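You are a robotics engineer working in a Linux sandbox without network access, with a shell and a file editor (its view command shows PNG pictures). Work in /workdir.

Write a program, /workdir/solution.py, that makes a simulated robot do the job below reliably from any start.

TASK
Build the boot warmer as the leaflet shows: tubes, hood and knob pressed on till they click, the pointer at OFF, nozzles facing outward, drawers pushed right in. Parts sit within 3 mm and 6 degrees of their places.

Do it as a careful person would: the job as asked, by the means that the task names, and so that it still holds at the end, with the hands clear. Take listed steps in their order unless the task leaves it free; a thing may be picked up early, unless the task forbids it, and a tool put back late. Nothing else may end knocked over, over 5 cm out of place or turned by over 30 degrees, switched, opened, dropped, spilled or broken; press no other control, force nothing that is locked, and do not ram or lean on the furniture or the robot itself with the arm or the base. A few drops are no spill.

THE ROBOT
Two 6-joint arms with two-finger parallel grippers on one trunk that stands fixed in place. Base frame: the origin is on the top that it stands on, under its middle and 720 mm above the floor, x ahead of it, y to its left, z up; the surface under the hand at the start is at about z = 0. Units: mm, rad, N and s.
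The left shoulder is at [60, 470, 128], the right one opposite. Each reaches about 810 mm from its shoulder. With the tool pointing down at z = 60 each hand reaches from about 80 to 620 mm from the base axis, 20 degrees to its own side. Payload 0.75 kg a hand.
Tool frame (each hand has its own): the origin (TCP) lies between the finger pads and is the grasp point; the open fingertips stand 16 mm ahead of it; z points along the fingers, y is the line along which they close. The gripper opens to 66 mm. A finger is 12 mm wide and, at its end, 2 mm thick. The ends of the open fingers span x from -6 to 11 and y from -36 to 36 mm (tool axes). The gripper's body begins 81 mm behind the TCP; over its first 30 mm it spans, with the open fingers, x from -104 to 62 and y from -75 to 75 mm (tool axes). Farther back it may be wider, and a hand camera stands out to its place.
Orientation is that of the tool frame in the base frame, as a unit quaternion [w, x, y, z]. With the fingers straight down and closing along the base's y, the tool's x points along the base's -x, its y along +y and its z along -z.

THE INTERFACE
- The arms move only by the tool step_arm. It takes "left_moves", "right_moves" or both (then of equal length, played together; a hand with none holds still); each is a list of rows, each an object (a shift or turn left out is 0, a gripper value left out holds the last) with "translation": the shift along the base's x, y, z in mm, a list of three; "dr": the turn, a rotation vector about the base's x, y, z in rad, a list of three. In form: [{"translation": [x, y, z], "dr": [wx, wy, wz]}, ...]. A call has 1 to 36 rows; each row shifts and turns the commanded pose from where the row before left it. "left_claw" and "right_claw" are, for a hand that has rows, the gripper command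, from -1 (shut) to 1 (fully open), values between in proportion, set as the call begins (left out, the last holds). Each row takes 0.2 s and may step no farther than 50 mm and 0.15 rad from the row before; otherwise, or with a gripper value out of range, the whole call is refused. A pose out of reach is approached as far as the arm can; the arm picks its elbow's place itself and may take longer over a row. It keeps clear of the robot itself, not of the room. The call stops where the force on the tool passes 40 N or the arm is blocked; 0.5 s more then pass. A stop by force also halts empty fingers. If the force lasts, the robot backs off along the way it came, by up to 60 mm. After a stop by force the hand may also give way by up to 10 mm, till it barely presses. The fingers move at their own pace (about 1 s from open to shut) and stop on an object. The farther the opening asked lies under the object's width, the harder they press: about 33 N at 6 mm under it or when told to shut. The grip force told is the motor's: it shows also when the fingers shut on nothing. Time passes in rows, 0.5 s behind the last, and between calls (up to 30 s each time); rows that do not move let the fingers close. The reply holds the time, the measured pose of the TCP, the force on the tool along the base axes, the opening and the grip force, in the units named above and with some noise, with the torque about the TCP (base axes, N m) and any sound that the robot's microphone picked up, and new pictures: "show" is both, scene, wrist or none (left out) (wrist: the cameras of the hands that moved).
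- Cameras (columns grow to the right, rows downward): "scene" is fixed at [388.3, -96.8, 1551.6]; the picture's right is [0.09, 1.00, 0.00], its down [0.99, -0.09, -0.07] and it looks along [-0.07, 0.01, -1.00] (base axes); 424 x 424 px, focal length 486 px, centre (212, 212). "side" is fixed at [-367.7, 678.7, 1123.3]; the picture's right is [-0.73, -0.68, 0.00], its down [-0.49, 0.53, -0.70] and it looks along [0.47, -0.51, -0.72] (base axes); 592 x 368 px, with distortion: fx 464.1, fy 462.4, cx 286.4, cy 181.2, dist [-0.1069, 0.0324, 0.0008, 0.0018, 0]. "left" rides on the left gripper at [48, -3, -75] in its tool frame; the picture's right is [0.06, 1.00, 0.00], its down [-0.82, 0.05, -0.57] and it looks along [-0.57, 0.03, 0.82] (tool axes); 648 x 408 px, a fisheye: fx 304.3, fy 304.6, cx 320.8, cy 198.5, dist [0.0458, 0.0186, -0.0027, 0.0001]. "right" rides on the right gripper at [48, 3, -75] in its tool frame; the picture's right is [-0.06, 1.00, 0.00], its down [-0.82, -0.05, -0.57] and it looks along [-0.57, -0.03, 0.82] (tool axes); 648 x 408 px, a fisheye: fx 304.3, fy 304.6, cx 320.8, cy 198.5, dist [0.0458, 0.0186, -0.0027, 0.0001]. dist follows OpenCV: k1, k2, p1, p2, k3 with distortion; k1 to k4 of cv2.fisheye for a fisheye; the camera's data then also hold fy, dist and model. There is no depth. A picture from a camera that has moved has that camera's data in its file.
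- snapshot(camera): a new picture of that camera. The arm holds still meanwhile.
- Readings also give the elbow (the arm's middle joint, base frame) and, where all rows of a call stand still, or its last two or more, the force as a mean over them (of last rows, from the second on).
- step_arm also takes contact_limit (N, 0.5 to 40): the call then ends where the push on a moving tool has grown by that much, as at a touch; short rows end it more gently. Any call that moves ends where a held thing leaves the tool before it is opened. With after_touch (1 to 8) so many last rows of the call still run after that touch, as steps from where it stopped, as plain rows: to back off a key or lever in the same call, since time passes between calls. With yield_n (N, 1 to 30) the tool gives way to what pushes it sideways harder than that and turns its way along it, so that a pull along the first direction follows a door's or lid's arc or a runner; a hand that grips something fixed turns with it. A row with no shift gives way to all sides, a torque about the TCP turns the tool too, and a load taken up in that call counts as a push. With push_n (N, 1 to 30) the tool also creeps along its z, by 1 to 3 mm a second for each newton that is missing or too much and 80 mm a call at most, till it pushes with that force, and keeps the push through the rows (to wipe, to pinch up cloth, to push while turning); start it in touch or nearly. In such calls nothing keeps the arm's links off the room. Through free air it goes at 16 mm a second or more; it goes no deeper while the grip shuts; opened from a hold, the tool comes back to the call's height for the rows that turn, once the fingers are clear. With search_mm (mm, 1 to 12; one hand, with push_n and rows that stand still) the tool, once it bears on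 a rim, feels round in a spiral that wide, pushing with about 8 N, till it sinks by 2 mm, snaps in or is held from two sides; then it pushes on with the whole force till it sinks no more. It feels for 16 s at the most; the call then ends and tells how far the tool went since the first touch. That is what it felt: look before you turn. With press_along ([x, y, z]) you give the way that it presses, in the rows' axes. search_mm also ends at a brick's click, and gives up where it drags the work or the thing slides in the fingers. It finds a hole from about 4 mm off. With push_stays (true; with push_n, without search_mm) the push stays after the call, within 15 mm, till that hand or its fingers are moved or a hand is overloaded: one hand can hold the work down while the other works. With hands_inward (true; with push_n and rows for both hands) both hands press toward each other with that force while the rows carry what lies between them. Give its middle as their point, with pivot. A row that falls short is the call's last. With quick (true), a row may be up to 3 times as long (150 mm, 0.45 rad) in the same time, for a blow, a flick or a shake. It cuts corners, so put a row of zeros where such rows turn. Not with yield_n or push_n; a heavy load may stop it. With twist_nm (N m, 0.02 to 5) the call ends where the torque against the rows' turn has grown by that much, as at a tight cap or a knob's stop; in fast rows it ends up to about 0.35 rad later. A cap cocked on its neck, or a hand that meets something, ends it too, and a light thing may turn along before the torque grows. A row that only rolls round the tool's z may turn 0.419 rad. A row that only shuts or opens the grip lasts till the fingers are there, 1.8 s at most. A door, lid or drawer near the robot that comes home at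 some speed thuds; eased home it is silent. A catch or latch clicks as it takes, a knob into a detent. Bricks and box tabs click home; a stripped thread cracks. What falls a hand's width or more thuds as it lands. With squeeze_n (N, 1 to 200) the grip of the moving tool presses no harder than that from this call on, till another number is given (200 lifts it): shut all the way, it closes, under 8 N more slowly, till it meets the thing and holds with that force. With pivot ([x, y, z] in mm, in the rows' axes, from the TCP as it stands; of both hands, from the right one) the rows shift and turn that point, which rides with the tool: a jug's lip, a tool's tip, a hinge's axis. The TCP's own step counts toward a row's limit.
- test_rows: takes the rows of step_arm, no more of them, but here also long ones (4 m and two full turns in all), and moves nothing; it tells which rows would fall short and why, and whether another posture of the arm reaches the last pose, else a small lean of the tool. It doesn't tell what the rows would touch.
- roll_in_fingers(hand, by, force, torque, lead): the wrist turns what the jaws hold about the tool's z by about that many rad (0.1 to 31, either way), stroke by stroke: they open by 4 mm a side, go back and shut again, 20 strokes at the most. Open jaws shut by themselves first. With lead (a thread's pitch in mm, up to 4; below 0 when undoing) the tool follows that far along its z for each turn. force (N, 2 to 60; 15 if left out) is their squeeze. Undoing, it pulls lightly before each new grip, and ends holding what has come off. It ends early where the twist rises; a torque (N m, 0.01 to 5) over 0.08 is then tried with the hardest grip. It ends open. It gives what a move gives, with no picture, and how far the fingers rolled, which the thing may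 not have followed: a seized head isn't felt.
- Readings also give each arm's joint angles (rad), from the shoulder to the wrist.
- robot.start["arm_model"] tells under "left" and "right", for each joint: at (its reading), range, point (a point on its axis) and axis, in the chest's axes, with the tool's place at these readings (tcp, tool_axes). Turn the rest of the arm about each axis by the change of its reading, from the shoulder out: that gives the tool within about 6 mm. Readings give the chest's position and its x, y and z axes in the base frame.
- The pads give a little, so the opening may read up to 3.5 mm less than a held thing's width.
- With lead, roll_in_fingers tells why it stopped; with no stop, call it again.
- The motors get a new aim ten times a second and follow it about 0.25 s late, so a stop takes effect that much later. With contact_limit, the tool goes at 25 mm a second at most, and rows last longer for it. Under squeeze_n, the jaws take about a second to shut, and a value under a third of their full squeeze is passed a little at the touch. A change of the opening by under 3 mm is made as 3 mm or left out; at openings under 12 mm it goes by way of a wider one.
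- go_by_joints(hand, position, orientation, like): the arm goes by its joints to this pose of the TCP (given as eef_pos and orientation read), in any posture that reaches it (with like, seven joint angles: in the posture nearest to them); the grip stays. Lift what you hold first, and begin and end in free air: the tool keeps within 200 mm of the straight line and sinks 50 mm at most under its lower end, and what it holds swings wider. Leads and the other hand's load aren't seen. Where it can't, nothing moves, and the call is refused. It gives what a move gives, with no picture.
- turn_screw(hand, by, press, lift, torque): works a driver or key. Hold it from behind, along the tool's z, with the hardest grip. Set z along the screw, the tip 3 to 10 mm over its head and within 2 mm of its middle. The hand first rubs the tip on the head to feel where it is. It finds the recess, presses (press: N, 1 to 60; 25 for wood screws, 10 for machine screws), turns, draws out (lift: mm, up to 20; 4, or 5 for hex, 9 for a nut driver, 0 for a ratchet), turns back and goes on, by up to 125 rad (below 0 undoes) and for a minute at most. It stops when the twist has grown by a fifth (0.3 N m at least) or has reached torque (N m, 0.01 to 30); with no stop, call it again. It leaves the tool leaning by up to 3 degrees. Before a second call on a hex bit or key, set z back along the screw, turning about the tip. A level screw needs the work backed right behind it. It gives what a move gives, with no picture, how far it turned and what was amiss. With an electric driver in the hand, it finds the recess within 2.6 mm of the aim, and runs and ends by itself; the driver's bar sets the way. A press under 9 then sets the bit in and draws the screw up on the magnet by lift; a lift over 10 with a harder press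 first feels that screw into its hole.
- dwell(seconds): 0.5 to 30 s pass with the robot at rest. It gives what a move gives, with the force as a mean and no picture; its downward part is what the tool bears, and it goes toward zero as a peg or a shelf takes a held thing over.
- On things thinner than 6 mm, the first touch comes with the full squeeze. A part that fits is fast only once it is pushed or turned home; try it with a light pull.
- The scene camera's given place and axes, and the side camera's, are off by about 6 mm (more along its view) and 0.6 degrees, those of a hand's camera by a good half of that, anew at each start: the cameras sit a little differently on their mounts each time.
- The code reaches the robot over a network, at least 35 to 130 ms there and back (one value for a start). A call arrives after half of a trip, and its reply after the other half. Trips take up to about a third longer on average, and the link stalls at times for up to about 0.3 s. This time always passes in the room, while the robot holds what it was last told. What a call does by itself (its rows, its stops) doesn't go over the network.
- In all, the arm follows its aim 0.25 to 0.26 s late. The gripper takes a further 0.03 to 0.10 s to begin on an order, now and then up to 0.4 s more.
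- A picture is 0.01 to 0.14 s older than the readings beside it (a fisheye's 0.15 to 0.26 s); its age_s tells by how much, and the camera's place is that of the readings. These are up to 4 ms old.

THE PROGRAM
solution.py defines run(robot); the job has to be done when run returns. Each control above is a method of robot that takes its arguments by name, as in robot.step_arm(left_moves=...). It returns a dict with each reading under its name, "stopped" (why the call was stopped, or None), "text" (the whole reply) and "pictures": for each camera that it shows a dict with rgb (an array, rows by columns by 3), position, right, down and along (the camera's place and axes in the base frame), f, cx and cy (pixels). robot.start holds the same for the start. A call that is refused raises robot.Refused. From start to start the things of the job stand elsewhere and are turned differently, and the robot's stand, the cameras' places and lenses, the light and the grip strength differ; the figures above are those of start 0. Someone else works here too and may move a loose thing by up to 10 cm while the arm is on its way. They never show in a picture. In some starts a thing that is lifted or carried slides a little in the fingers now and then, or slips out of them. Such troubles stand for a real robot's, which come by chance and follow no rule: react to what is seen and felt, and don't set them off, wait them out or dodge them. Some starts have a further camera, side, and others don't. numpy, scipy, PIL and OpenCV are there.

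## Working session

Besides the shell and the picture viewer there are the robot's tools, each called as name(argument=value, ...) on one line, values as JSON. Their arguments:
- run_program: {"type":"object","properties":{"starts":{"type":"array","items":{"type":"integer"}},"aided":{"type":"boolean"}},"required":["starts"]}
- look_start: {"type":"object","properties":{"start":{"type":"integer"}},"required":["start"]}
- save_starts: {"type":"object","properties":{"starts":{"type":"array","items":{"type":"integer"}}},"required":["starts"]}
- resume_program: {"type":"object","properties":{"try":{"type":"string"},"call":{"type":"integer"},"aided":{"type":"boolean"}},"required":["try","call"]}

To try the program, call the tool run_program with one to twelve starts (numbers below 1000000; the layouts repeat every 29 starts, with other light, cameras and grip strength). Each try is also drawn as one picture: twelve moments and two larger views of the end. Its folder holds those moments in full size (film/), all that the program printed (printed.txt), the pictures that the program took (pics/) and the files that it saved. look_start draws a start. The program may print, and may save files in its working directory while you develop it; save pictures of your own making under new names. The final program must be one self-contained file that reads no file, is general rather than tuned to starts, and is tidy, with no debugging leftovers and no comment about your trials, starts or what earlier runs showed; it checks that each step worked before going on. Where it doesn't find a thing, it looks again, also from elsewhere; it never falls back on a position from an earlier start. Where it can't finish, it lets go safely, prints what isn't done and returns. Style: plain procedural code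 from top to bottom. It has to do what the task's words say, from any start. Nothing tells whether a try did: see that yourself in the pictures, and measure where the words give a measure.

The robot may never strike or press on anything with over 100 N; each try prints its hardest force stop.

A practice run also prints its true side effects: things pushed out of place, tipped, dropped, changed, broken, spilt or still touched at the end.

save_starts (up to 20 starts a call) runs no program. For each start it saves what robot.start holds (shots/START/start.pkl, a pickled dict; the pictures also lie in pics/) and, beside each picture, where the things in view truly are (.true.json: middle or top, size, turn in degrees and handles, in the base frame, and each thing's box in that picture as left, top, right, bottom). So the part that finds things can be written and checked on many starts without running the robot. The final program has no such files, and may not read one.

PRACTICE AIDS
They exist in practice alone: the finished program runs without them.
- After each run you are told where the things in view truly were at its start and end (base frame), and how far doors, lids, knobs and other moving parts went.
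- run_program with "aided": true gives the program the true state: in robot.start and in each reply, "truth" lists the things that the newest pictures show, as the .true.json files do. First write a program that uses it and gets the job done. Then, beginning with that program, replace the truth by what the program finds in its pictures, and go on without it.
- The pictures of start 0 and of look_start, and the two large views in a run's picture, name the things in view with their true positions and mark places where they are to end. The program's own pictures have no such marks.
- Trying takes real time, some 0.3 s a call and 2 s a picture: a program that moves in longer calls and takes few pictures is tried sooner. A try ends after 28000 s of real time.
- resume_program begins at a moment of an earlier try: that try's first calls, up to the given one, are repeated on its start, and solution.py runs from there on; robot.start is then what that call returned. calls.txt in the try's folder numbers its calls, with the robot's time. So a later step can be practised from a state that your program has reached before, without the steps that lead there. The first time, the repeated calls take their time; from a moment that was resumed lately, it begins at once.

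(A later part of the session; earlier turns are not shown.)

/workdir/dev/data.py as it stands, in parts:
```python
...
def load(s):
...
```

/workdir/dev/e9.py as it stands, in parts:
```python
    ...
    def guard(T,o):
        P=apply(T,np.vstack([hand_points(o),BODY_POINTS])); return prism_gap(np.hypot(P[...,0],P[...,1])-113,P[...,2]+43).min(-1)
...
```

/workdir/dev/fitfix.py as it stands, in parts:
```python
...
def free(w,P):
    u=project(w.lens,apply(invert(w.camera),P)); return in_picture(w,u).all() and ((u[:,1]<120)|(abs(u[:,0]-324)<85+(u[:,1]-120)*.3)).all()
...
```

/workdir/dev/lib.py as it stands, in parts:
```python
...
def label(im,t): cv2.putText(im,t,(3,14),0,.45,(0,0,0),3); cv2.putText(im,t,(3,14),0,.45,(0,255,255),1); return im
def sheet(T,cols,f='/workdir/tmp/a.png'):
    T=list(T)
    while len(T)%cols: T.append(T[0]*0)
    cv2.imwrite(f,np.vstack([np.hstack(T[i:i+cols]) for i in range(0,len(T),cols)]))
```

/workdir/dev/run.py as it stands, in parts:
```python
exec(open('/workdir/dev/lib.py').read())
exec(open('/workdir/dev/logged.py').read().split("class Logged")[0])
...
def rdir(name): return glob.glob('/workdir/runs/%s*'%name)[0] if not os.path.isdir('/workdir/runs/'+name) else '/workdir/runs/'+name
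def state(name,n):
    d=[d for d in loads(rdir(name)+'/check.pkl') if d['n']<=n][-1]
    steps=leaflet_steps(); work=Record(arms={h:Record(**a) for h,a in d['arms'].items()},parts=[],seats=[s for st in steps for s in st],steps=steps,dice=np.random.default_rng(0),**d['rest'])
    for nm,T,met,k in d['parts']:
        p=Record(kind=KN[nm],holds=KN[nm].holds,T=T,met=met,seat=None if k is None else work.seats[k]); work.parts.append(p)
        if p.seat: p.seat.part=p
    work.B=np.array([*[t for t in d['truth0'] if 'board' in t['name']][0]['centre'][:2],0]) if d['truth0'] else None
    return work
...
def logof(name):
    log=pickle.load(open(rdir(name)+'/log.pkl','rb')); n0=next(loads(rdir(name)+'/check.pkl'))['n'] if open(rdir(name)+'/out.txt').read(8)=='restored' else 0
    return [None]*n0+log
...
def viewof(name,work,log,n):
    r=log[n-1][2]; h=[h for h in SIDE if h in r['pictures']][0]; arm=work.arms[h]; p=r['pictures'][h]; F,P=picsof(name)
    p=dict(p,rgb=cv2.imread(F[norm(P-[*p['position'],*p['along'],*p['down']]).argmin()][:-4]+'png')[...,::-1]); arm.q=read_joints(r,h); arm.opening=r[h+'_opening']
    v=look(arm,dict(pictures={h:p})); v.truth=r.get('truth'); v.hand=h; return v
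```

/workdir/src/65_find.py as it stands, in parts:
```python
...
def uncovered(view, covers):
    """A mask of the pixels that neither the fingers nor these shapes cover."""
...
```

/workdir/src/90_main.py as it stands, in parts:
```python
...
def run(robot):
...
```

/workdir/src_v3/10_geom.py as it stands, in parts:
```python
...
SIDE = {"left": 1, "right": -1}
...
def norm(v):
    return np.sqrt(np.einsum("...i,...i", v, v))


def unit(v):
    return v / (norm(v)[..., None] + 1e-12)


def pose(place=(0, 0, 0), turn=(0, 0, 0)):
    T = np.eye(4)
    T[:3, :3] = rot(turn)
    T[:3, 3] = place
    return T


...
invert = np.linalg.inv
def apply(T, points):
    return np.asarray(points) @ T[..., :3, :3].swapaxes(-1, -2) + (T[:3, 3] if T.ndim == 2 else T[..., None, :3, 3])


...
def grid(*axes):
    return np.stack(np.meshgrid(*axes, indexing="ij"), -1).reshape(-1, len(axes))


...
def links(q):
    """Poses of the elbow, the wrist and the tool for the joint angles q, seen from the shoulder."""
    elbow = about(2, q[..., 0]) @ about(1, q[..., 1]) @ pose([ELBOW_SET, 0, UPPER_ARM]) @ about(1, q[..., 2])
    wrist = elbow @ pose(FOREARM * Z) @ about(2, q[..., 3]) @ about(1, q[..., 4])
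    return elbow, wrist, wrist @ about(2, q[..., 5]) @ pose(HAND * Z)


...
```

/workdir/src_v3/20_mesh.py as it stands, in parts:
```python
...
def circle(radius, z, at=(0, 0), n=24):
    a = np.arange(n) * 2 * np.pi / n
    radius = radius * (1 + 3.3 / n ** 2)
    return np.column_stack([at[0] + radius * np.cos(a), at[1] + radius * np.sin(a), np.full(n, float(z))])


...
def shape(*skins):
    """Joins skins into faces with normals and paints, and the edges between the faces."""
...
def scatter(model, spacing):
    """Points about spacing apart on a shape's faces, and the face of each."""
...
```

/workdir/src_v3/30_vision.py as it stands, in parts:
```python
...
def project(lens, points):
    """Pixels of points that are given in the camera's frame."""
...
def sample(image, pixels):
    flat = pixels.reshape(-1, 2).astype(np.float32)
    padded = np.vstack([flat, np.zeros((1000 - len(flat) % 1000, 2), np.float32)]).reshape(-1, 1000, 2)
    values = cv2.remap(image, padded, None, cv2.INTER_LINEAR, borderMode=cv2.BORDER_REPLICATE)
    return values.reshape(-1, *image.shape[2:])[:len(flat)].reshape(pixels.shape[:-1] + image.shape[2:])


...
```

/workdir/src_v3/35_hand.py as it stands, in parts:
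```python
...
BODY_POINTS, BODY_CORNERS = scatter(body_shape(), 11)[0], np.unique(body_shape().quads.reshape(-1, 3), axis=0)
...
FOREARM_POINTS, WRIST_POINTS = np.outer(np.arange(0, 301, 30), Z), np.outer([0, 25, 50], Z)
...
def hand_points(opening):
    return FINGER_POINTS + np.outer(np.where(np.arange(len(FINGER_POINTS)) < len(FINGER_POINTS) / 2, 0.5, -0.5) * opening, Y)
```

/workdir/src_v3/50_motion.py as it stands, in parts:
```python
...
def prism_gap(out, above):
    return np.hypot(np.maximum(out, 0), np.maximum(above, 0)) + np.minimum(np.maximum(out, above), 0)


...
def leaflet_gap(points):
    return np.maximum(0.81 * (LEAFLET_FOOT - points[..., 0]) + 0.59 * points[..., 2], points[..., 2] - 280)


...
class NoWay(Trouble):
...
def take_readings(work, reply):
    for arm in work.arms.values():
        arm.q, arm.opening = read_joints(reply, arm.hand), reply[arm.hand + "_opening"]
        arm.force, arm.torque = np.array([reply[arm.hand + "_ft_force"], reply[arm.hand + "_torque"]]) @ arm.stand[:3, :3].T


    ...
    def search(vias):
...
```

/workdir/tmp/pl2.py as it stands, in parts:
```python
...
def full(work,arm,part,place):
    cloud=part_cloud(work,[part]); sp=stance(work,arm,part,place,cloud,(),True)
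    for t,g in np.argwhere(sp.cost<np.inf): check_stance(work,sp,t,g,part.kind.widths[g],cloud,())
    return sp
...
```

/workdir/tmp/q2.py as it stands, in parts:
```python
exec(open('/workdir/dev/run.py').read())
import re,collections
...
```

```bash
cd /workdir && export OMP_NUM_THREADS=1; cat > tmp/g1.py <<'EOF'
exec(open('/workdir/dev/lib.py').read())
import pickle,re
from scipy.optimize import minimize
P=pickle.load(open('/workdir/runs/022_start46/probe.pkl','rb'))
hit=[];free=[]
for h,o,qs,lead,t in P:
    T=links(qs)[2]; m=re.search(r'\(row (\d+): .*?short by ([\d.]+)',t)
    if not m: free.append((h,o,T[-1],qs[-1])); continue
    k,s=int(m[1]),float(m[2])
    if k<=15: print('early',k,s); continue
    d=unit(T[-1][:3,3]-T[14][:3,3]); hit.append((h,o,pose(-s*d)@T[k],qs[k],s))
print(len(hit),len(free),np.percentile([x[4] for x in hit],[0,10,50,90,100]))
pickle.dump((hit,free),open('/workdir/tmp/guard.pkl','wb'))
def g(T,o,R=113,top=-43):
    L=np.vstack([hand_points(o),BODY_POINTS]); W=apply(T,L); v=prism_gap(np.hypot(W[:,0],W[:,1])-R,W[:,2]-top); i=v.argmin(); return v[i],W[i],L[i]
import matplotlib; matplotlib.use('Agg'); import matplotlib.pyplot as pl
f,ax=pl.subplots(2,3,figsize=(16,10))
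for j,o in enumerate((66,30)):
    H=[g(x[2],x[1]) for x in hit if x[1]==o]; F=[g(x[2],x[1]) for x in free if x[1]==o]; S=np.array([SIDE[x[0]] for x in hit if x[1]==o])
    v=np.array([x[0] for x in H]); W=np.array([x[1] for x in H]); L=np.array([x[2] for x in H])
    print(o,np.percentile(v,[0,10,50,90,100]).round(1),np.percentile([x[0] for x in F],[0,10,50,90,100]).round(1))
    ax[j,0].scatter(W[:,0],W[:,1]*S,c=v,vmin=-15,vmax=15,cmap='jet'); ax[j,0].set_aspect(1)
    ax[j,1].scatter(np.hypot(W[:,0],W[:,1]),W[:,2],c=v,vmin=-15,vmax=15,cmap='jet')
    ax[j,2].scatter(L[:,0],L[:,2],c=v,vmin=-15,vmax=15,cmap='jet')
    W=np.array([x[1] for x in F]); S=np.array([SIDE[x[0]] for x in free if x[1]==o]); ax[j,0].scatter(W[:,0],W[:,1]*S,c='k',s=3); ax[j,1].scatter(np.hypot(W[:,0],W[:,1]),W[:,2],c='k',s=3)
pl.tight_layout(); pl.savefig('/workdir/tmp/a.png',dpi=70)
EOF
python3 tmp/g1.py | tail
```

```text
early 14 8.0
early 15 4.0
early 15 4.0
early 14 3.0
early 14 4.0
355 680 [3. 3. 4. 5. 5.]Traceback (most recent call last):
  File "/workdir/tmp/g1.py", line 16, in <module>
    import matplotlib; matplotlib.use('Agg'); import matplotlib.pyplot as pl
    ^^^^^^^^^^^^^^^^^
ModuleNotFoundError: No module named 'matplotlib'
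```

View /workdir/tmp/a.png

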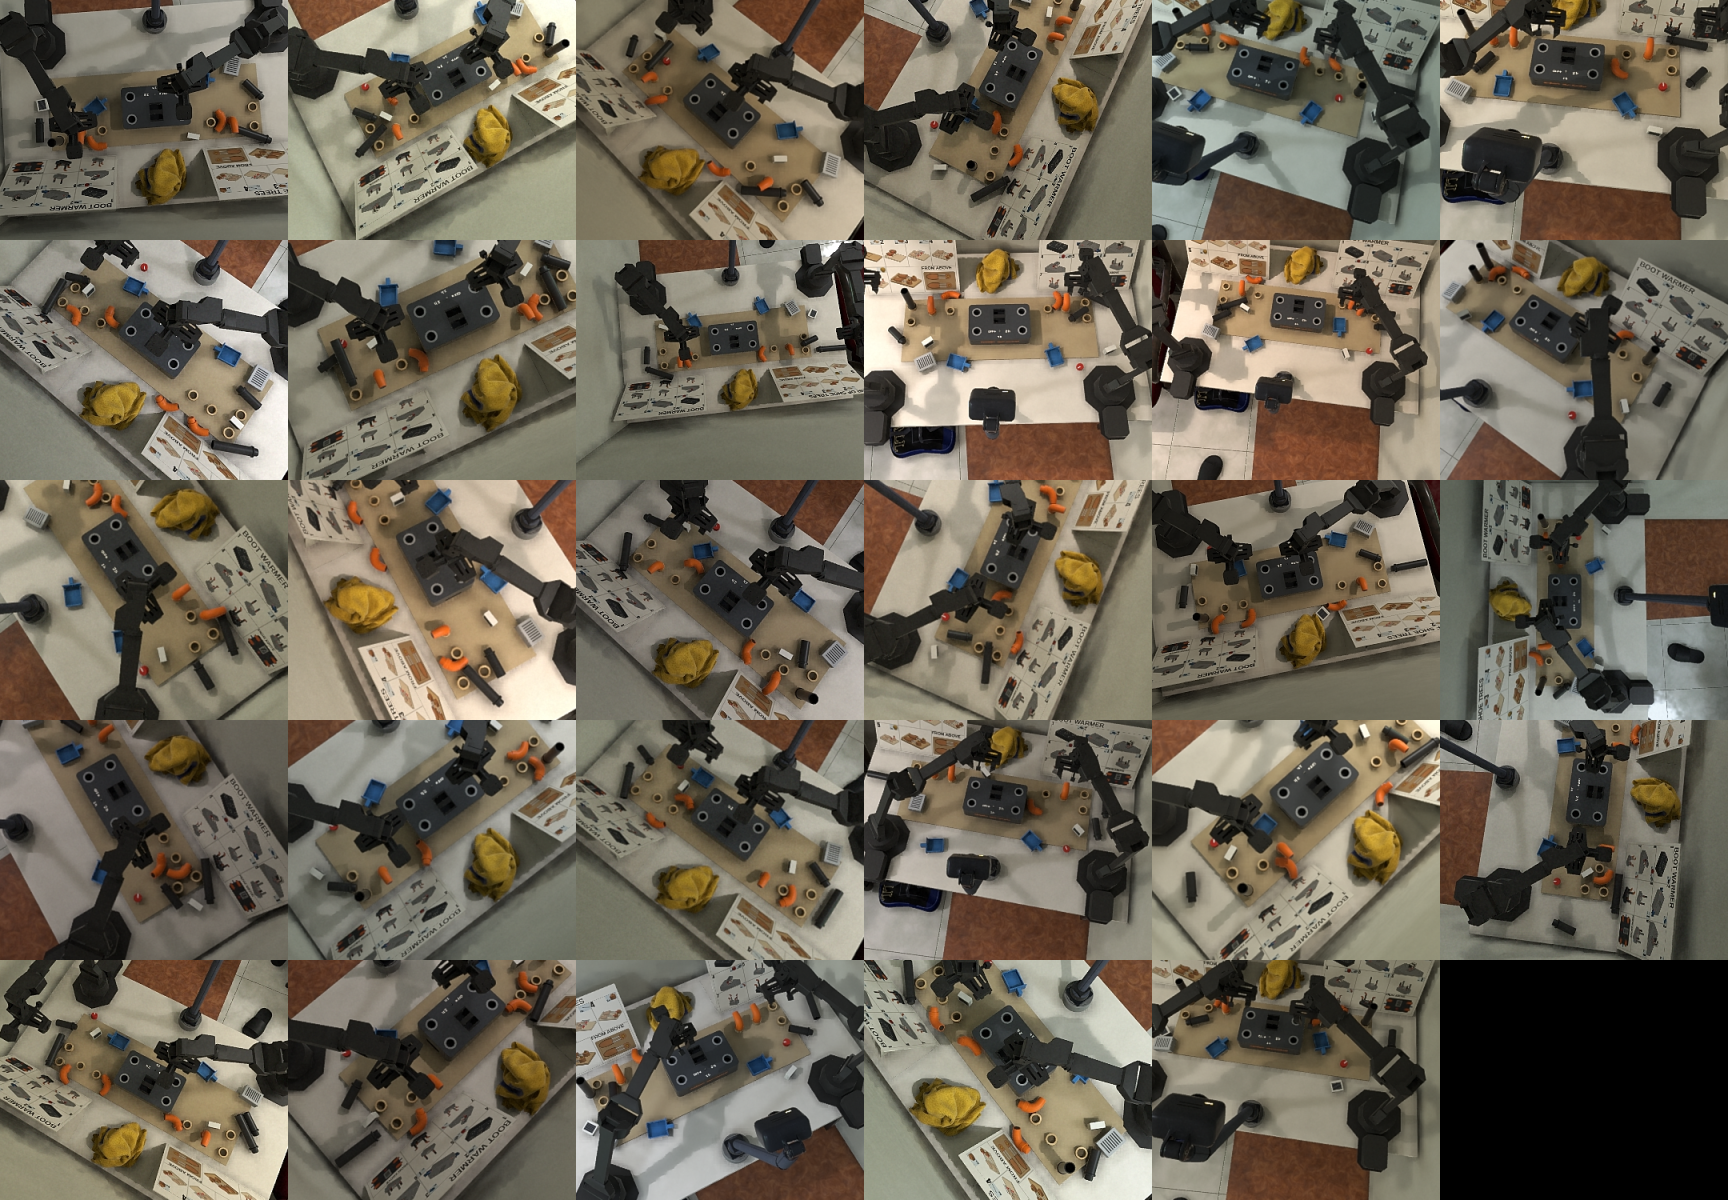

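```bash
cd /workdir && export OMP_NUM_THREADS=1; python3 - <<'EOF'
s=open('/workdir/tmp/g1.py').read().split('import matplotlib')[0]
s+='''
def col(v): return tuple(int(c) for c in cv2.applyColorMap(np.uint8([[np.clip((v+15)/30*255,0,255)]]),cv2.COLORMAP_JET)[0,0])
im=np.full((900,1350,3),255,np.uint8)
def dot(j,i,x,y,c,r=3): cv2.circle(im,(int(i*450+x),int(j*450+y)),r,c,-1)
for j,o in enumerate((66,30)):
    for data in (free,hit):
        V=[]
        for x in data:
            if x[1]!=o: continue
            v,W,L=g(x[2],o); V.append(v); c,r=((0,0,0),1) if data is free else (col(v),3)
            dot(j,0,150+W[0]*1.8,225+W[1]*SIDE[x[0]]*1.8,c,r); dot(j,1,(np.hypot(W[0],W[1])-50)*4,-W[2]*3.5,c,r); dot(j,2,280+L[0]*2.4,100-L[2]*2.4,c,r)
        print(o,np.percentile(V,[0,10,50,90,100]).round(1))
cv2.imwrite('/workdir/tmp/a.png',im)
'''
open('/workdir/tmp/g1.py','w').write(s)
EOF
python3 tmp/g1.py | tail -4
```

```text
66 [-15.9 -13.3  -8.7  -4.9  -4. ]
66 [-11.   -4.1   1.9   9.7  18.3]
30 [-16.  -14.1  -8.5  -4.8  -4. ]
30 [-13.7  -5.6   1.4   9.3  22.8]
```

View /workdir/tmp/a.png

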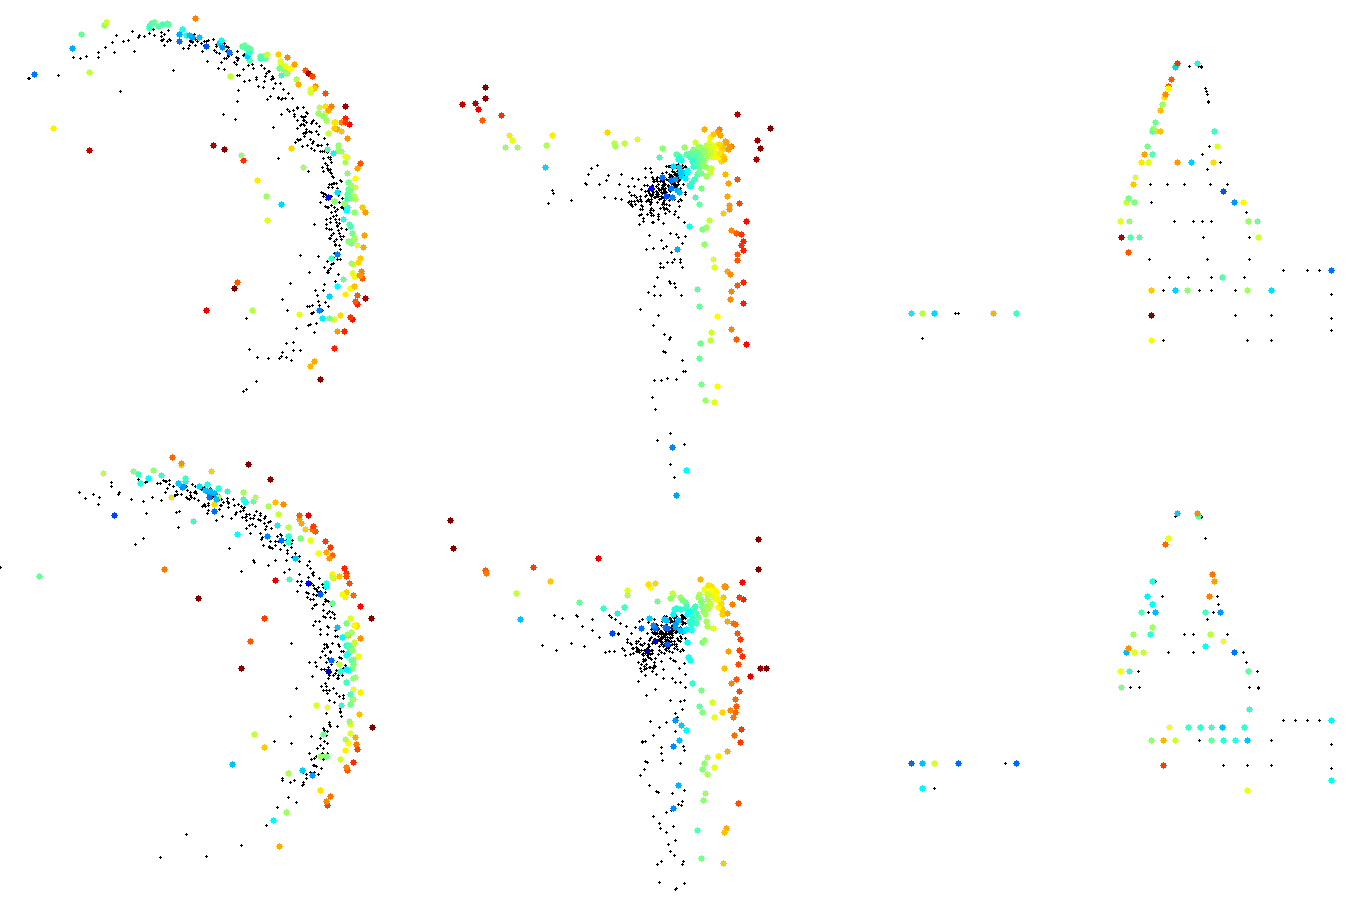

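```bash
cd /workdir && export OMP_NUM_THREADS=1; cat > tmp/g2.py <<'EOF'
exec(open('/workdir/dev/lib.py').read())
import pickle
hit,free=pickle.load(open('/workdir/tmp/guard.pkl','rb'))
def g(x):
    T,o=x[2],x[1]; L=np.vstack([hand_points(o),BODY_POINTS]); W=apply(T,L); v=prism_gap(np.hypot(W[:,0],W[:,1])-113,W[:,2]+43); i=v.argmin(); return [v[i],*W[i],*L[i],SIDE[x[0]],o,*x[3]]
H=np.array([g(x) for x in hit]); F=np.array([g(x) for x in free])
def grp(A): return np.where(A[:,6]>-20,0,np.where(A[:,6]>-72,1,np.where(A[:,4]<-50,2,np.where(A[:,4]>40,3,4))))
for k,n in enumerate(['tip','finger','block','cam','rail']):
  for s in (1,-1):
    h=H[(grp(H)==k)&(H[:,7]==s)]; f=F[(grp(F)==k)&(F[:,7]==s)]; print(n,s,len(h),len(f),np.percentile(h[:,0],[10,50,90]).round() if len(h) else '')
az=lambda A:np.degrees(np.arctan2(A[:,2]*A[:,7],A[:,1]))
for a in range(-120,50,10):
    m=(az(H)>=a)&(az(H)<a+10)&(grp(H)<2); f=(az(F)>=a)&(az(F)<a+10)&(grp(F)<2)
    if m.any(): print(a,m.sum(),f.sum(),np.percentile(H[m,0],[10,50,90]).round())
for j in range(6):
    e=np.percentile(np.r_[H[:,9+j],F[:,9+j]],np.linspace(0,100,9)); print('q',j,e.round(1),(np.histogram(H[:,9+j],e)[0]/130).round(1))
EOF
python3 tmp/g2.py
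```

```text
tip 1 55 65 [-2.  4. 10.]
tip -1 54 61 [-5.  4.  9.]
finger 1 75 190 [-4.  2. 11.]
finger -1 72 173 [-3.  1.  7.]
block 1 19 30 [-5.  5. 13.]
block -1 30 21 [-8. -1. 12.]
cam 1 1 11 [-4. -4. -4.]
cam -1 0 9 
rail 1 20 51 [-3. -1.  4.]
rail -1 29 69 [-5.  0.  6.]
-110 4 5 [-0.  1.  2.]
-100 4 11 [-3. -2. -0.]
-90 15 28 [-7. -1.  6.]
-80 17 45 [-7. -6.  1.]
-70 19 45 [-7. -2. -0.]
-60 18 40 [-1.  2.  7.]
-50 21 30 [0. 5. 9.]
-40 16 43 [2. 6. 9.]
-30 28 41 [ 1.  5. 10.]
-20 18 33 [-0.  3. 10.]
-10 30 52 [-3. -0.  2.]
0 16 38 [-1.  1.  6.]
10 26 18 [1. 5. 9.]
20 15 29 [-3.  8. 10.]
30 6 16 [ 5.  8. 10.]
40 2 9 [ 7. 10. 14.]
q 0 [-2.4 -1.1 -0.6 -0.3 -0.   0.3  0.7  1.2  2.3] [0.3 0.3 0.3 0.4 0.4 0.4 0.3 0.4]
q 1 [-1.  -0.6 -0.5 -0.4 -0.3 -0.2 -0.1  0.1  0.4] [0.4 0.3 0.3 0.3 0.3 0.3 0.3 0.5]
q 2 [2.2 2.5 2.6 2.7 2.7 2.7 2.8 2.8 2.9] [0.5 0.4 0.4 0.3 0.3 0.4 0.3 0.2]
q 3 [-1.4 -0.6 -0.3 -0.2 -0.   0.1  0.3  0.6  1.3] [0.4 0.3 0.3 0.3 0.3 0.4 0.4 0.3]
q 4 [0.3 0.7 0.8 0.9 1.  1.1 1.2 1.3 1.8] [0.2 0.3 0.3 0.4 0.3 0.3 0.3 0.6]
q 5 [-2.9 -2.2 -1.5 -0.8 -0.1  0.7  1.4  2.1  2.9] [0.7 0.4 0.2 0.1 0.1 0.2 0.4 0.7]
```

```bash
cd /workdir && export OMP_NUM_THREADS=1; cat > tmp/g3.py <<'EOF'
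exec(open('/workdir/dev/lib.py').read())
import pickle
from scipy.optimize import least_squares
hit,free=pickle.load(open('/workdir/tmp/guard.pkl','rb'))
A=hit+free; T=np.array([x[2] for x in A]); O=np.array([x[1] for x in A]); S=np.array([SIDE[x[0]] for x in A]); H=np.arange(len(A))<len(hit)
# dense tool-frame candidates: which single points are never inside the prism?
def D(L,fing,R=113,top=-43):
    out=[]
    for s in (1,-1):
        P=L*[1,s,1]+(np.outer(O/2*s,Y)[:,None] if fing else 0)+np.zeros((len(A),1,3)); W=np.einsum('nij,nkj->nki',T[:,:3,:3],P)+T[:,None,:3,3]
        out.append(prism_gap(np.hypot(W[...,0],W[...,1])-R,W[...,2]-top))
    return np.minimum(*out)
def model(x,K,F):
    P=x[2:].reshape(-1,4); return np.concatenate([D(P[:F,:3],1,x[0],x[1])-P[:F,3],D(P[F:,:3],0,x[0],x[1])-P[F:,3]],1)
def res(x,K,F):
    d=model(x,K,F).min(1); return np.r_[np.where(H,d,np.minimum(d+2,0)),0.02*(x[:2]-[100,-50])]
rng=np.random.default_rng(0); R=[]
for F,K in ((0,2),(0,4),(1,3),(2,4),(3,5)):
  best=None
  for it in range(10):
    x=np.r_[100,-55,np.c_[rng.uniform(-60,20,K),rng.uniform(0,30,K),rng.uniform(-110,10,K),rng.uniform(5,25,K)].ravel()]
    r=least_squares(res,x,args=(K,F),loss='soft_l1',max_nfev=60)
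    if best is None or r.cost<best.cost: best=r
  d=model(best.x,K,F); print(F,K,round(best.cost),best.x[:2].round(),best.x[2:].reshape(-1,4).round().tolist(),np.bincount(d[H].argmin(1)),np.percentile(d.min(1)[H],[5,25,75,95]).round(1),np.percentile(d.min(1)[~H],[1,5,25]).round(1),flush=True)
EOF
python3 tmp/g3.py
```

```text
0 2 3191 [176.   6.] [[-14.0, 27.0, -87.0, -25.0], [-13.0, 28.0, -14.0, -51.0]] [152 203] [-9.7 -1.9 10.2 18.7] [-17.8 -11.1  -0.1]
0 4 2558 [158.  -5.] [[-16.0, 33.0, -39.0, -33.0], [-8.0, 31.0, -94.0, -11.0], [-138.0, 31.0, -36.0, -90.0], [-14.0, 24.0, 18.0, -49.0]] [132  99  31  93] [-8.5 -1.3  7.4 15.8] [-16.3 -10.6  -0.6]
1 3 2576 [170.  13.] [[-11.0, 3.0, -47.0, -40.0], [-15.0, 27.0, 17.0, -62.0], [-15.0, 25.0, -99.0, -21.0]] [121 102 132] [-8.9 -1.7  8.2 15.9] [-13.4  -8.9  -0.4]
2 4 2326 [154.  -8.] [[-14.0, 7.0, -44.0, -27.0], [-9.0, -1.0, 0.0, -33.0], [-8.0, 39.0, -94.0, -11.0], [-90.0, 31.0, -48.0, -60.0]] [110 121  81  43] [-7.  -0.9  7.3 14.2] [-15.   -9.4  -1.3]
3 5 2318 [146.  -7.] [[-9.0, -3.0, 4.0, -26.0], [-13.0, 8.0, -47.0, -20.0], [-28.0, 2.0, -53.0, -29.0], [-50.0, 30.0, -78.0, -25.0], [-5.0, 45.0, -99.0, -9.0]] [108  95  25  66  61] [-8.  -1.   7.1 14.3] [-13.3  -8.6  -1.1]
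```

```bash
cd /workdir && export OMP_NUM_THREADS=1; cat > tmp/g4.py <<'EOF'
exec(open('/workdir/dev/lib.py').read())
import pickle
hit,free=pickle.load(open('/workdir/tmp/guard.pkl','rb'))
A=hit+free; H=np.arange(len(A))<len(hit)
im=np.full((1000,1500,3),255,np.uint8)
# all hand points below z=-55 (well under the top), in plan view: free ones black; for hits the innermost point red
for i,(name,sel) in enumerate([('tip',lambda L:L[:,2]>-10),('-x edge',lambda L:(L[:,2]<=-10)&(L[:,2]>-60)&(L[:,0]<-5)),('+x',lambda L:(L[:,2]<=-10)&(L[:,2]>-60)&(L[:,0]>8))]):
  for j,side in enumerate(('left','right')):
    for x,h in list(zip(A,H))[::-1]:
        if x[0]!=side: continue
        L=np.vstack([hand_points(x[1]),BODY_POINTS]); W=apply(x[2],L); r=np.hypot(W[:,0],W[:,1]); m=sel(L)&(W[:,2]<-52)
        if not h:
            for p in W[m&(r<125)]: im[int(250+j*500-p[1]*1.9),int(200+i*500+p[0]*1.9)]=0
        else:
            v=prism_gap(r-113,W[:,2]+43); k=v.argmin()
            if sel(L)[k]: cv2.circle(im,(int(200+i*500+W[k,0]*1.9),int(250+j*500-W[k,1]*1.9)),2,(0,0,255) if W[k,2]<-50 else (0,200,0),-1)
    cv2.circle(im,(200+i*500,250+j*500),int(113*1.9),(255,150,0),1)
cv2.imwrite('/workdir/tmp/a.png',im)
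EOF
python3 tmp/g4.py
```

```text
(no output)
```

View /workdir/tmp/a.png

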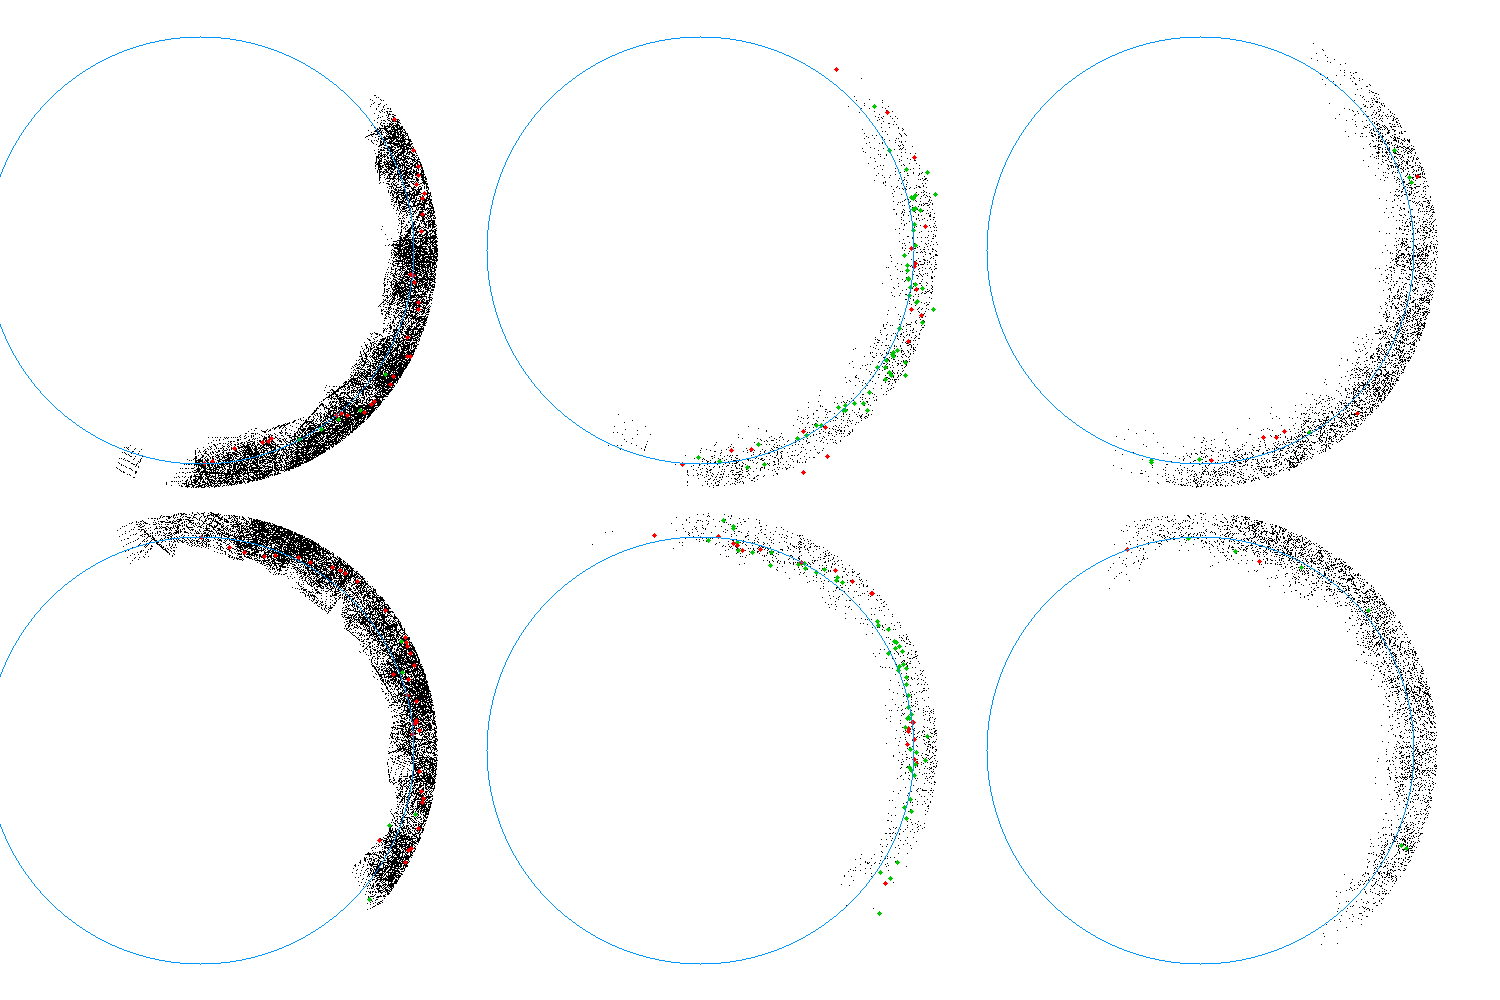

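```bash
cd /workdir && export OMP_NUM_THREADS=1; cat > tmp/g5.py <<'EOF'
exec(open('/workdir/dev/lib.py').read())
import pickle
hit,free=pickle.load(open('/workdir/tmp/guard.pkl','rb'))
W=[apply(x[2],np.vstack([hand_points(x[1]),BODY_POINTS])) for x in hit]
for a,b,r,top in ((19,13,95,-38),(19,13,97,-40),(25,15,90,-40),(25,10,92,-42),(30,20,85,-42),(20,10,98,-42),(15,5,102,-42)):
    v=[prism_gap(np.hypot(np.maximum(abs(w[:,0])-a,0),np.maximum(abs(w[:,1])-b,0))-r,w[:,2]-top).min() for w in W]; print(a,b,r,top,np.percentile(v,[2,10,25,50,75,90,98]).round(1))
EOF
python3 tmp/g5.py; grep -n "==\|!!\|MEND\|pop" runs/021_start44/out.txt | cut -c1-140 | tail -22; grep -n "==\|!!\|MEND\|pop" runs/021_start48/out.txt | cut -c1-140 | tail -18
cat > tmp/lf.py <<'EOF'
exec(open('/workdir/dev/run.py').read())
# when do leaflets move, and how near the hand came
name=sys.argv[1]; log=logof(name); last={}
for n,e in enumerate(log):
    for t in (e[2].get('truth') or []) if e else []:
        if 'leaf' in t['name']:
            k=t['centre'][1]>0; c=(*t['centre'][:2],t['yaw'])
            if k in last and norm(np.subtract(c,last[k][1]))>2: print('moved between',last[k][0],n+1,last[k][1],c)
            last[k]=n+1,c
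EOF
for r in 021_start44 021_start48 020_start39; do python3 tmp/lf.py $r; done
```

```text
19 13 95 -38 [-12.9  -7.4  -4.2  -1.5   2.3   4.9  10. ]
19 13 97 -40 [-11.7  -7.9  -4.9  -2.2   1.    3.3  10.7]
25 15 90 -40 [-11.1  -6.1  -3.8  -1.3   2.1   5.2  11.7]
25 10 92 -42 [-9.7 -5.9 -3.2 -0.1  3.1  6.6 14.2]
30 20 85 -42 [-11.4  -5.9  -3.5  -1.5   1.5   4.8  12.4]
20 10 98 -42 [-11.   -7.   -4.6  -1.9   1.    4.   12.4]
15 5 102 -42 [-9.4 -5.9 -3.4 -0.2  3.2  5.8 13.6]
188:== #110 t=316 nozzle right cost 7.1 grip 172 from [  33.7 -181.    24. ] to flat [-202.2 -163.5   16.5]
222:== #133 t=367 drawer right cost 0.1 grip 1 from [ -91.2 -219.3   22.8] to seat [   0.2 -107.7   17.2]
305:== #181 t=429 cartridge left cost 0.6 grip 25 from [-14.9 331.9  31.2] to seat [ 3.1  0.5 59. ]
363:== #217 t=477 cartridge right cost 1.9 grip 144 from [-117.  -466.1   22. ] to seat [41.2  0.1 59. ]
417:== #250 t=526 hood left cost 0.2 grip 24 from [-104.9  349.7   24.7] to seat [21.7 -0.1 79. ]
479:== #290 t=595 knob right cost 0.7 grip 226 from [-133.2 -331.6   17.8] to seat [-46.1  -0.3  79.5]
539:== #328 t=659 long tube left cost 1.1 grip 38 from [108.  457.   17.8] to seat [43.6 94.1 79. ]
594:== #362 t=713 long tube right cost 1.4 grip 60 from [  80.  -423.3   24.8] to seat [ 43.4 -95.8  79. ]
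598:== #364 t=719 long tube right cost 1.4 grip 60 from [  76.2 -426.4   24.1] to seat [ 43.4 -95.8  79. ]
654:== #400 t=774 short tube left cost 0.8 grip 57 from [-33.8 425.6  23.8] to seat [-42.   94.1  79. ]
704:== #431 t=826 short tube right cost 1.4 grip 60 from [ -53.2 -373.6   27.2] to seat [-42.1 -95.6  79. ]
758:== #465 t=876 nozzle left cost 0.0 grip 4 from [ 93.6 215.   49.5] to seat [-41.9  94.1 159. ]
812:== #498 t=925 nozzle right cost 2.4 grip 170 from [-225.5 -146.5   14.4] to seat [ 43.2 -96.  219. ]
865:== #531 t=983 nozzle left cost 3.1 grip 597 from [ 42.6 264.6  24.3] to seat [-43.9 -95.6 159. ]
925:   crooked nozzle 0.8876009879874968 False MEND
926:== #569 t=1057 nozzle left cost 0.5 grip 229 from [ -41.6 -111.2  180.8] to seat [-43.3 -95.4 159. ]
986:   crooked nozzle 0.8000623511793611 False MEND
987:== #608 t=1129 nozzle left cost 0.6 grip 229 from [ -44.1 -111.5  181.4] to seat [-42.5 -95.5 159. ]
1040:!! TROUBLE #642 there is no way to move the nozzle
1052:== #650 t=1208 nozzle right cost 8.8 grip 1425 from [ 155.  -311.9   21.3] to holder [ 44.2  94.5 219. ]
1107:== #686 t=1274 nozzle left cost 0.6 grip 6 from [ 28.3  94.7 240.7] to seat [ 44.2  94.5 219. ]
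1194:== #737 inspect
88:== #126 t=377 drawer left cost 0.3 grip 1 from [-177.8  209.    17.7] to seat [  0.2 109.1  17.2]
120:== #171 t=441 cartridge right cost 0.6 grip 25 from [ -44.6 -473.7   22. ] to seat [ 3.1  0.4 59. ]
143:== #203 t=487 cartridge left cost 1.2 grip 150 from [-93.3 307.8  30.4] to seat [40.7  0.2 59. ]
165:!! TROUBLE #234 there is no way to move the hood
171:== #241 t=569 hood left cost 6.5 grip 639 from [-142.7  397.4   21.3] to flat [-76.4 212.   47.9]
188:== #276 t=652 hood left cost 4.9 grip 4 from [-174.   213.5   19.8] to flat [-78.5 219.8  47.9]
200:== #301 t=701 hood left cost 0.5 grip 56 from [-91.6 212.6  47.8] to seat [22.1  0.2 79. ]
226:== #347 t=779 knob right cost 0.5 grip 217 from [-143.8 -340.6   17.8] to seat [-46.3   0.6  79.5]
248:== #382 t=837 long tube left cost 0.5 grip 51 from [105.7 386.5  89.7] to seat [42.4 96.4 79. ]
269:== #418 t=889 long tube right cost 0.5 grip 51 from [ 105.3 -385.6   89.5] to seat [ 42.9 -93.1  79. ]
290:== #453 t=935 short tube right cost 1.1 grip 26 from [  40.3 -432.5   23.6] to seat [-43.3 -93.1  79. ]
311:== #486 t=982 short tube left cost 1.2 grip 60 from [-38.9 480.8  18.5] to seat [-43.9  96.8  79. ]
332:== #516 t=1034 nozzle right cost 0.0 grip 4 from [  94.4 -295.2   49.5] to seat [-43.7 -93.  159. ]
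351:== #546 t=1080 nozzle left cost 2.1 grip 502 from [115.7 329.2  24. ] to seat [-43.7  97.3 159. ]
373:== #578 t=1128 nozzle left cost 2.5 grip 494 from [ -2.1 323.8  23.6] to seat [ 42.3  97.3 219. ]
394:== #608 t=1178 nozzle right cost 9.7 grip 470 from [ 110.8 -149.5   30.3] to flat [  -6.9 -220.6   32.9]
406:== #634 t=1224 nozzle right cost 3.3 grip 722 from [ -20.3 -241.9   31.3] to seat [ 42.1 -92.7 219. ]
429:== #668 inspect
```

```bash
cd /workdir && export OMP_NUM_THREADS=1; cat > tmp/lf.py <<'EOF'
exec(open('/workdir/dev/run.py').read())
name=sys.argv[1]; log=logof(name); w=state(name,10**6); arm=w.arms['right']; out=[]; prev=None
for n,e in enumerate(log):
    if not e or 'right_opening' not in e[2]: continue
    take_readings(w,e[2]); qs=np.linspace(arm.q if prev is None or abs(prev-arm.q).max()>.3 else prev,arm.q,3); prev=arm.q
    el,wr,t=(arm.stand@T for T in links(qs+arm.offsets))
    g=[leaflet_gap(apply(T,P)).min()+7.7-r for P,T,r in ((hand_points(arm.opening),t,0),(BODY_POINTS,t,0),(FOREARM_POINTS,el,30),(WRIST_POINTS,wr,35))]
    if min(g)<6: out.append('%d t=%d %s F%s'%(n+1,e[2]['time'],np.round(g).astype(int),arm.force.round().astype(int)))
print(name,len(out),*out[:14],sep='\n')
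print(sorted(os.listdir(rdir(name)+'/film'))[:14])
EOF
for r in 021_start44 021_start48 020_start39; do python3 tmp/lf.py $r; done
```

```text
021_start44
0
['00_0s.png', '01_36s.png', '02_67s.png', '03_149s.png', '04_243s.png', '05_352s.png', '06_438s.png', '07_613s.png', '08_845s.png', '09_1100s.png', '10_1221s.png', '11_1411s.png']
021_start48
0
['00_0s.png', '01_35s.png', '02_70s.png', '03_148s.png', '04_256s.png', '05_327s.png', '06_453s.png', '07_564s.png', '08_778s.png', '09_1073s.png', '10_1194s.png', '11_1336s.png']
020_start39
0
['00_0s.png', '01_20s.png', '02_49s.png', '03_109s.png', '04_140s.png', '05_212s.png', '06_284s.png', '07_376s.png', '08_465s.png', '09_577s.png', '10_717s.png', '11_866s.png']
```

```bash
cd /workdir && python3 - <<'EOF'
import cv2,glob,numpy as np
rows=[]
for r in ('021_start44','021_start48','020_start39'):
    F=sorted(glob.glob(f'runs/{r}/film/*.png')); I=[cv2.imread(f) for f in F]
    g=[cv2.cvtColor(i,cv2.COLOR_BGR2GRAY) for i in I]
    d=[cv2.resize(np.dstack([g[0],g[0],x]),(250,250*g[0].shape[0]//g[0].shape[1]),interpolation=cv2.INTER_AREA) for x in g[1:8]]
    rows.append(np.hstack(d))
cv2.imwrite('tmp/a.png',np.vstack(rows))
EOF
grep -n "elsewhere\|not where" runs/021_start44/out.txt runs/021_start48/out.txt runs/020_start39/out.txt | head; grep "==" runs/021_start44/out.txt | head -3 | cut -c1-100;  grep "==" runs/021_start48/out.txt | head -4 | cut -c1-100
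```

```text
== #37 t=186 drawer left cost 1.3 grip 2 from [-154.8  204.3   20.1] to seat [  0.  108.7  17.2]
== #80 t=268 drawer right cost 8.3 grip 61 from [-149.  -190.5   20.6] to flat [ -92.3 -220.     8.9
== #110 t=316 nozzle right cost 7.1 grip 172 from [  33.7 -181.    24. ] to flat [-202.2 -163.5   16
== #50 t=264 drawer right cost 0.2 grip 1 from [-152.3 -169.4   20.5] to seat [   0.1 -108.7   17.2]
== #99 t=334 long tube left cost 3.6 grip 40 from [ 45.6 301.8  26.4] to holder [105.  385.2  27. ]
== #126 t=377 drawer left cost 0.3 grip 1 from [-177.8  209.    17.7] to seat [  0.2 109.1  17.2]
== #171 t=441 cartridge right cost 0.6 grip 25 from [ -44.6 -473.7   22. ] to seat [ 3.1  0.4 59. ]
```

View /workdir/tmp/a.png

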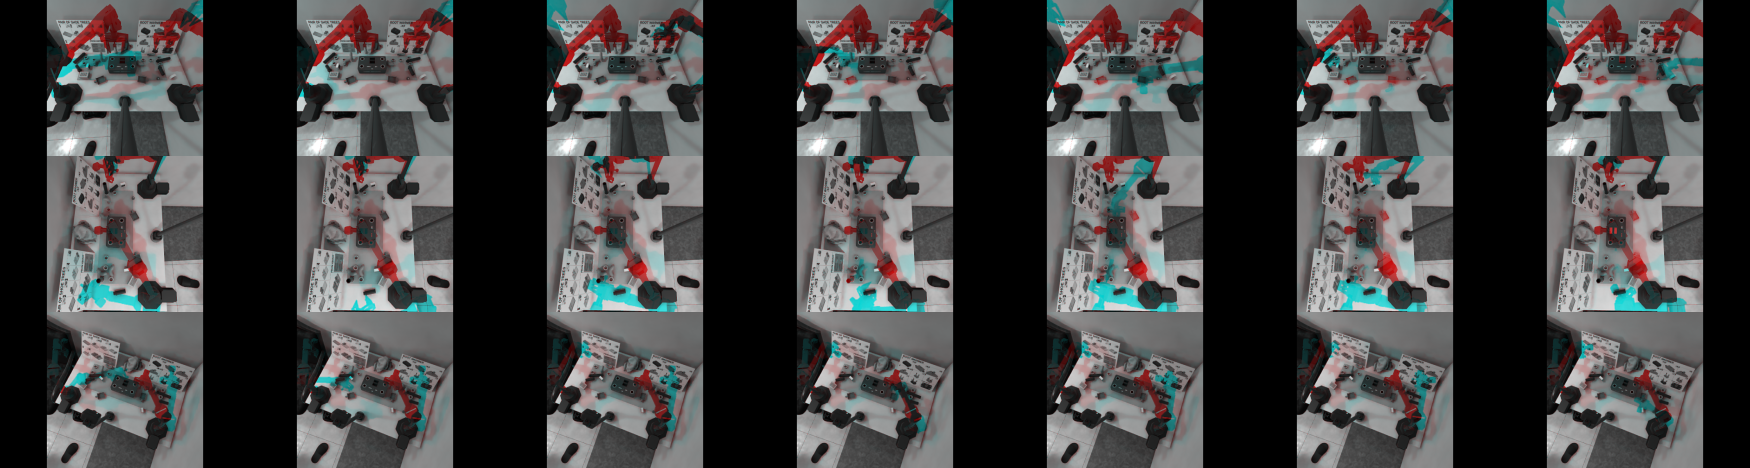

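```bash
cd /workdir && export OMP_NUM_THREADS=1; cat > tmp/lf.py <<'EOF'
import pickle,glob,os,numpy as np
for d in sorted(glob.glob('/workdir/runs/01[2-9]*')+glob.glob('/workdir/runs/02[01]*')):
    try: log=pickle.load(open(d+'/log.pkl','rb'))
    except Exception: continue
    if not(isinstance(log,list) and isinstance(log[0],tuple) and len(log[0])==3 and isinstance(log[0][1],dict)): continue
    first={};B=None
    for n,e in enumerate(log):
        for t in e[2].get('truth') or []:
            if 'board' in t['name'] and B is None: B=np.array(t['centre'][:2])
            if 'leaf' in t['name']: first.setdefault(t['centre'][1]>0,(n,np.array(t['centre'][:2]),t['yaw']))
    o=[(n,(c-B).tolist(),y) for n,c,y in first.values() if abs(abs(c-B)-[274,385]).max()>1.5]
    if o: print(os.path.basename(d),int(d.split('start')[1])%29,o)
EOF
python3 tmp/lf.py
```

```text
019_start29 0 [(0, [272.0, -376.0], -91.0)]
019_start30 1 [(1, [263.0, -319.0], -88.0)]
019_start33 4 [(0, [275.0, -377.0], -90.0)]
020_start39 10 [(1, [269.0, -366.0], -91.0)]
021_start44 15 [(0, [270.0, -358.0], -92.0)]
021_start48 19 [(0, [263.0, -366.0], -89.0)]
```

```bash
cd /workdir && export OMP_NUM_THREADS=1; cat > tmp/cl.py <<'EOF'
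exec(open('/workdir/dev/run.py').read())
ims=[]
for name in sys.argv[1:]:
    log=logof(name); w=state(name,10**6); cells=grid(np.arange(130,420,4.),np.arange(-180,180,4.),np.arange(2,130,4.)); yes=no=0
    N=[n+1 for n,e in enumerate(log) if e and any(h in e[2]['pictures'] for h in SIDE) and e[0]=='step_arm']
    for n in N[:32]+N[32::5]:
        v=viewof(name,w,log,n); c=cv2.GaussianBlur(v.colour,(0,0),1); r,g,b=np.moveaxis(c,-1,0)
        bg=((b>0.62*r)&(c.mean(-1)>0.3)).astype(np.float32); ye=((b<0.42*r)&(g>0.62*r)).astype(np.float32); m=uncovered(v,[]).astype(np.float32)
        L=apply(invert(v.camera),cells); px=project(v.lens,L); ok=L[:,2]>0
        yes=yes+sample(ye*m,px)*ok; no=no+sample(bg*m,px)*ok
    occ=(yes>4)&(no<0.08*yes); P=cells[occ]; h=(occ*cells[:,2]).reshape(73,90,-1).max(2)
    print(name,np.percentile(P,[0.3,99.7],axis=0).round().T.tolist())
    im=cv2.resize(cv2.applyColorMap(np.uint8(h*2),cv2.COLORMAP_JET),None,fx=3,fy=3,interpolation=0); cv2.circle(im,(135,int((285-130)*.75)),int(90*.75),(255,255,255)); ims.append(im)
cv2.imwrite('/workdir/tmp/a.png',np.vstack([np.hstack(ims[:4]),np.hstack(ims[4:])]))
EOF
python3 tmp/cl.py 021_start43 021_start44 021_start45 021_start46 021_start47 021_start48 021_start49 019_start30
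```

```text
021_start43 [[186.0, 406.0], [-80.0, 96.0], [2.0, 126.0]]
021_start44 [[178.0, 398.0], [-76.0, 96.0], [2.0, 126.0]]
021_start45 [[182.0, 382.0], [-72.0, 88.0], [2.0, 122.0]]
021_start46 [[182.0, 370.0], [-72.0, 92.0], [2.0, 125.0]]
021_start47 [[178.0, 402.0], [-76.0, 96.0], [2.0, 126.0]]
021_start48 [[206.0, 398.0], [-72.0, 96.0], [2.0, 122.0]]
021_start49 [[182.0, 410.0], [-84.0, 96.0], [2.0, 122.0]]
019_start30 [[178.0, 410.0], [-64.0, 92.0], [2.0, 126.0]]
```

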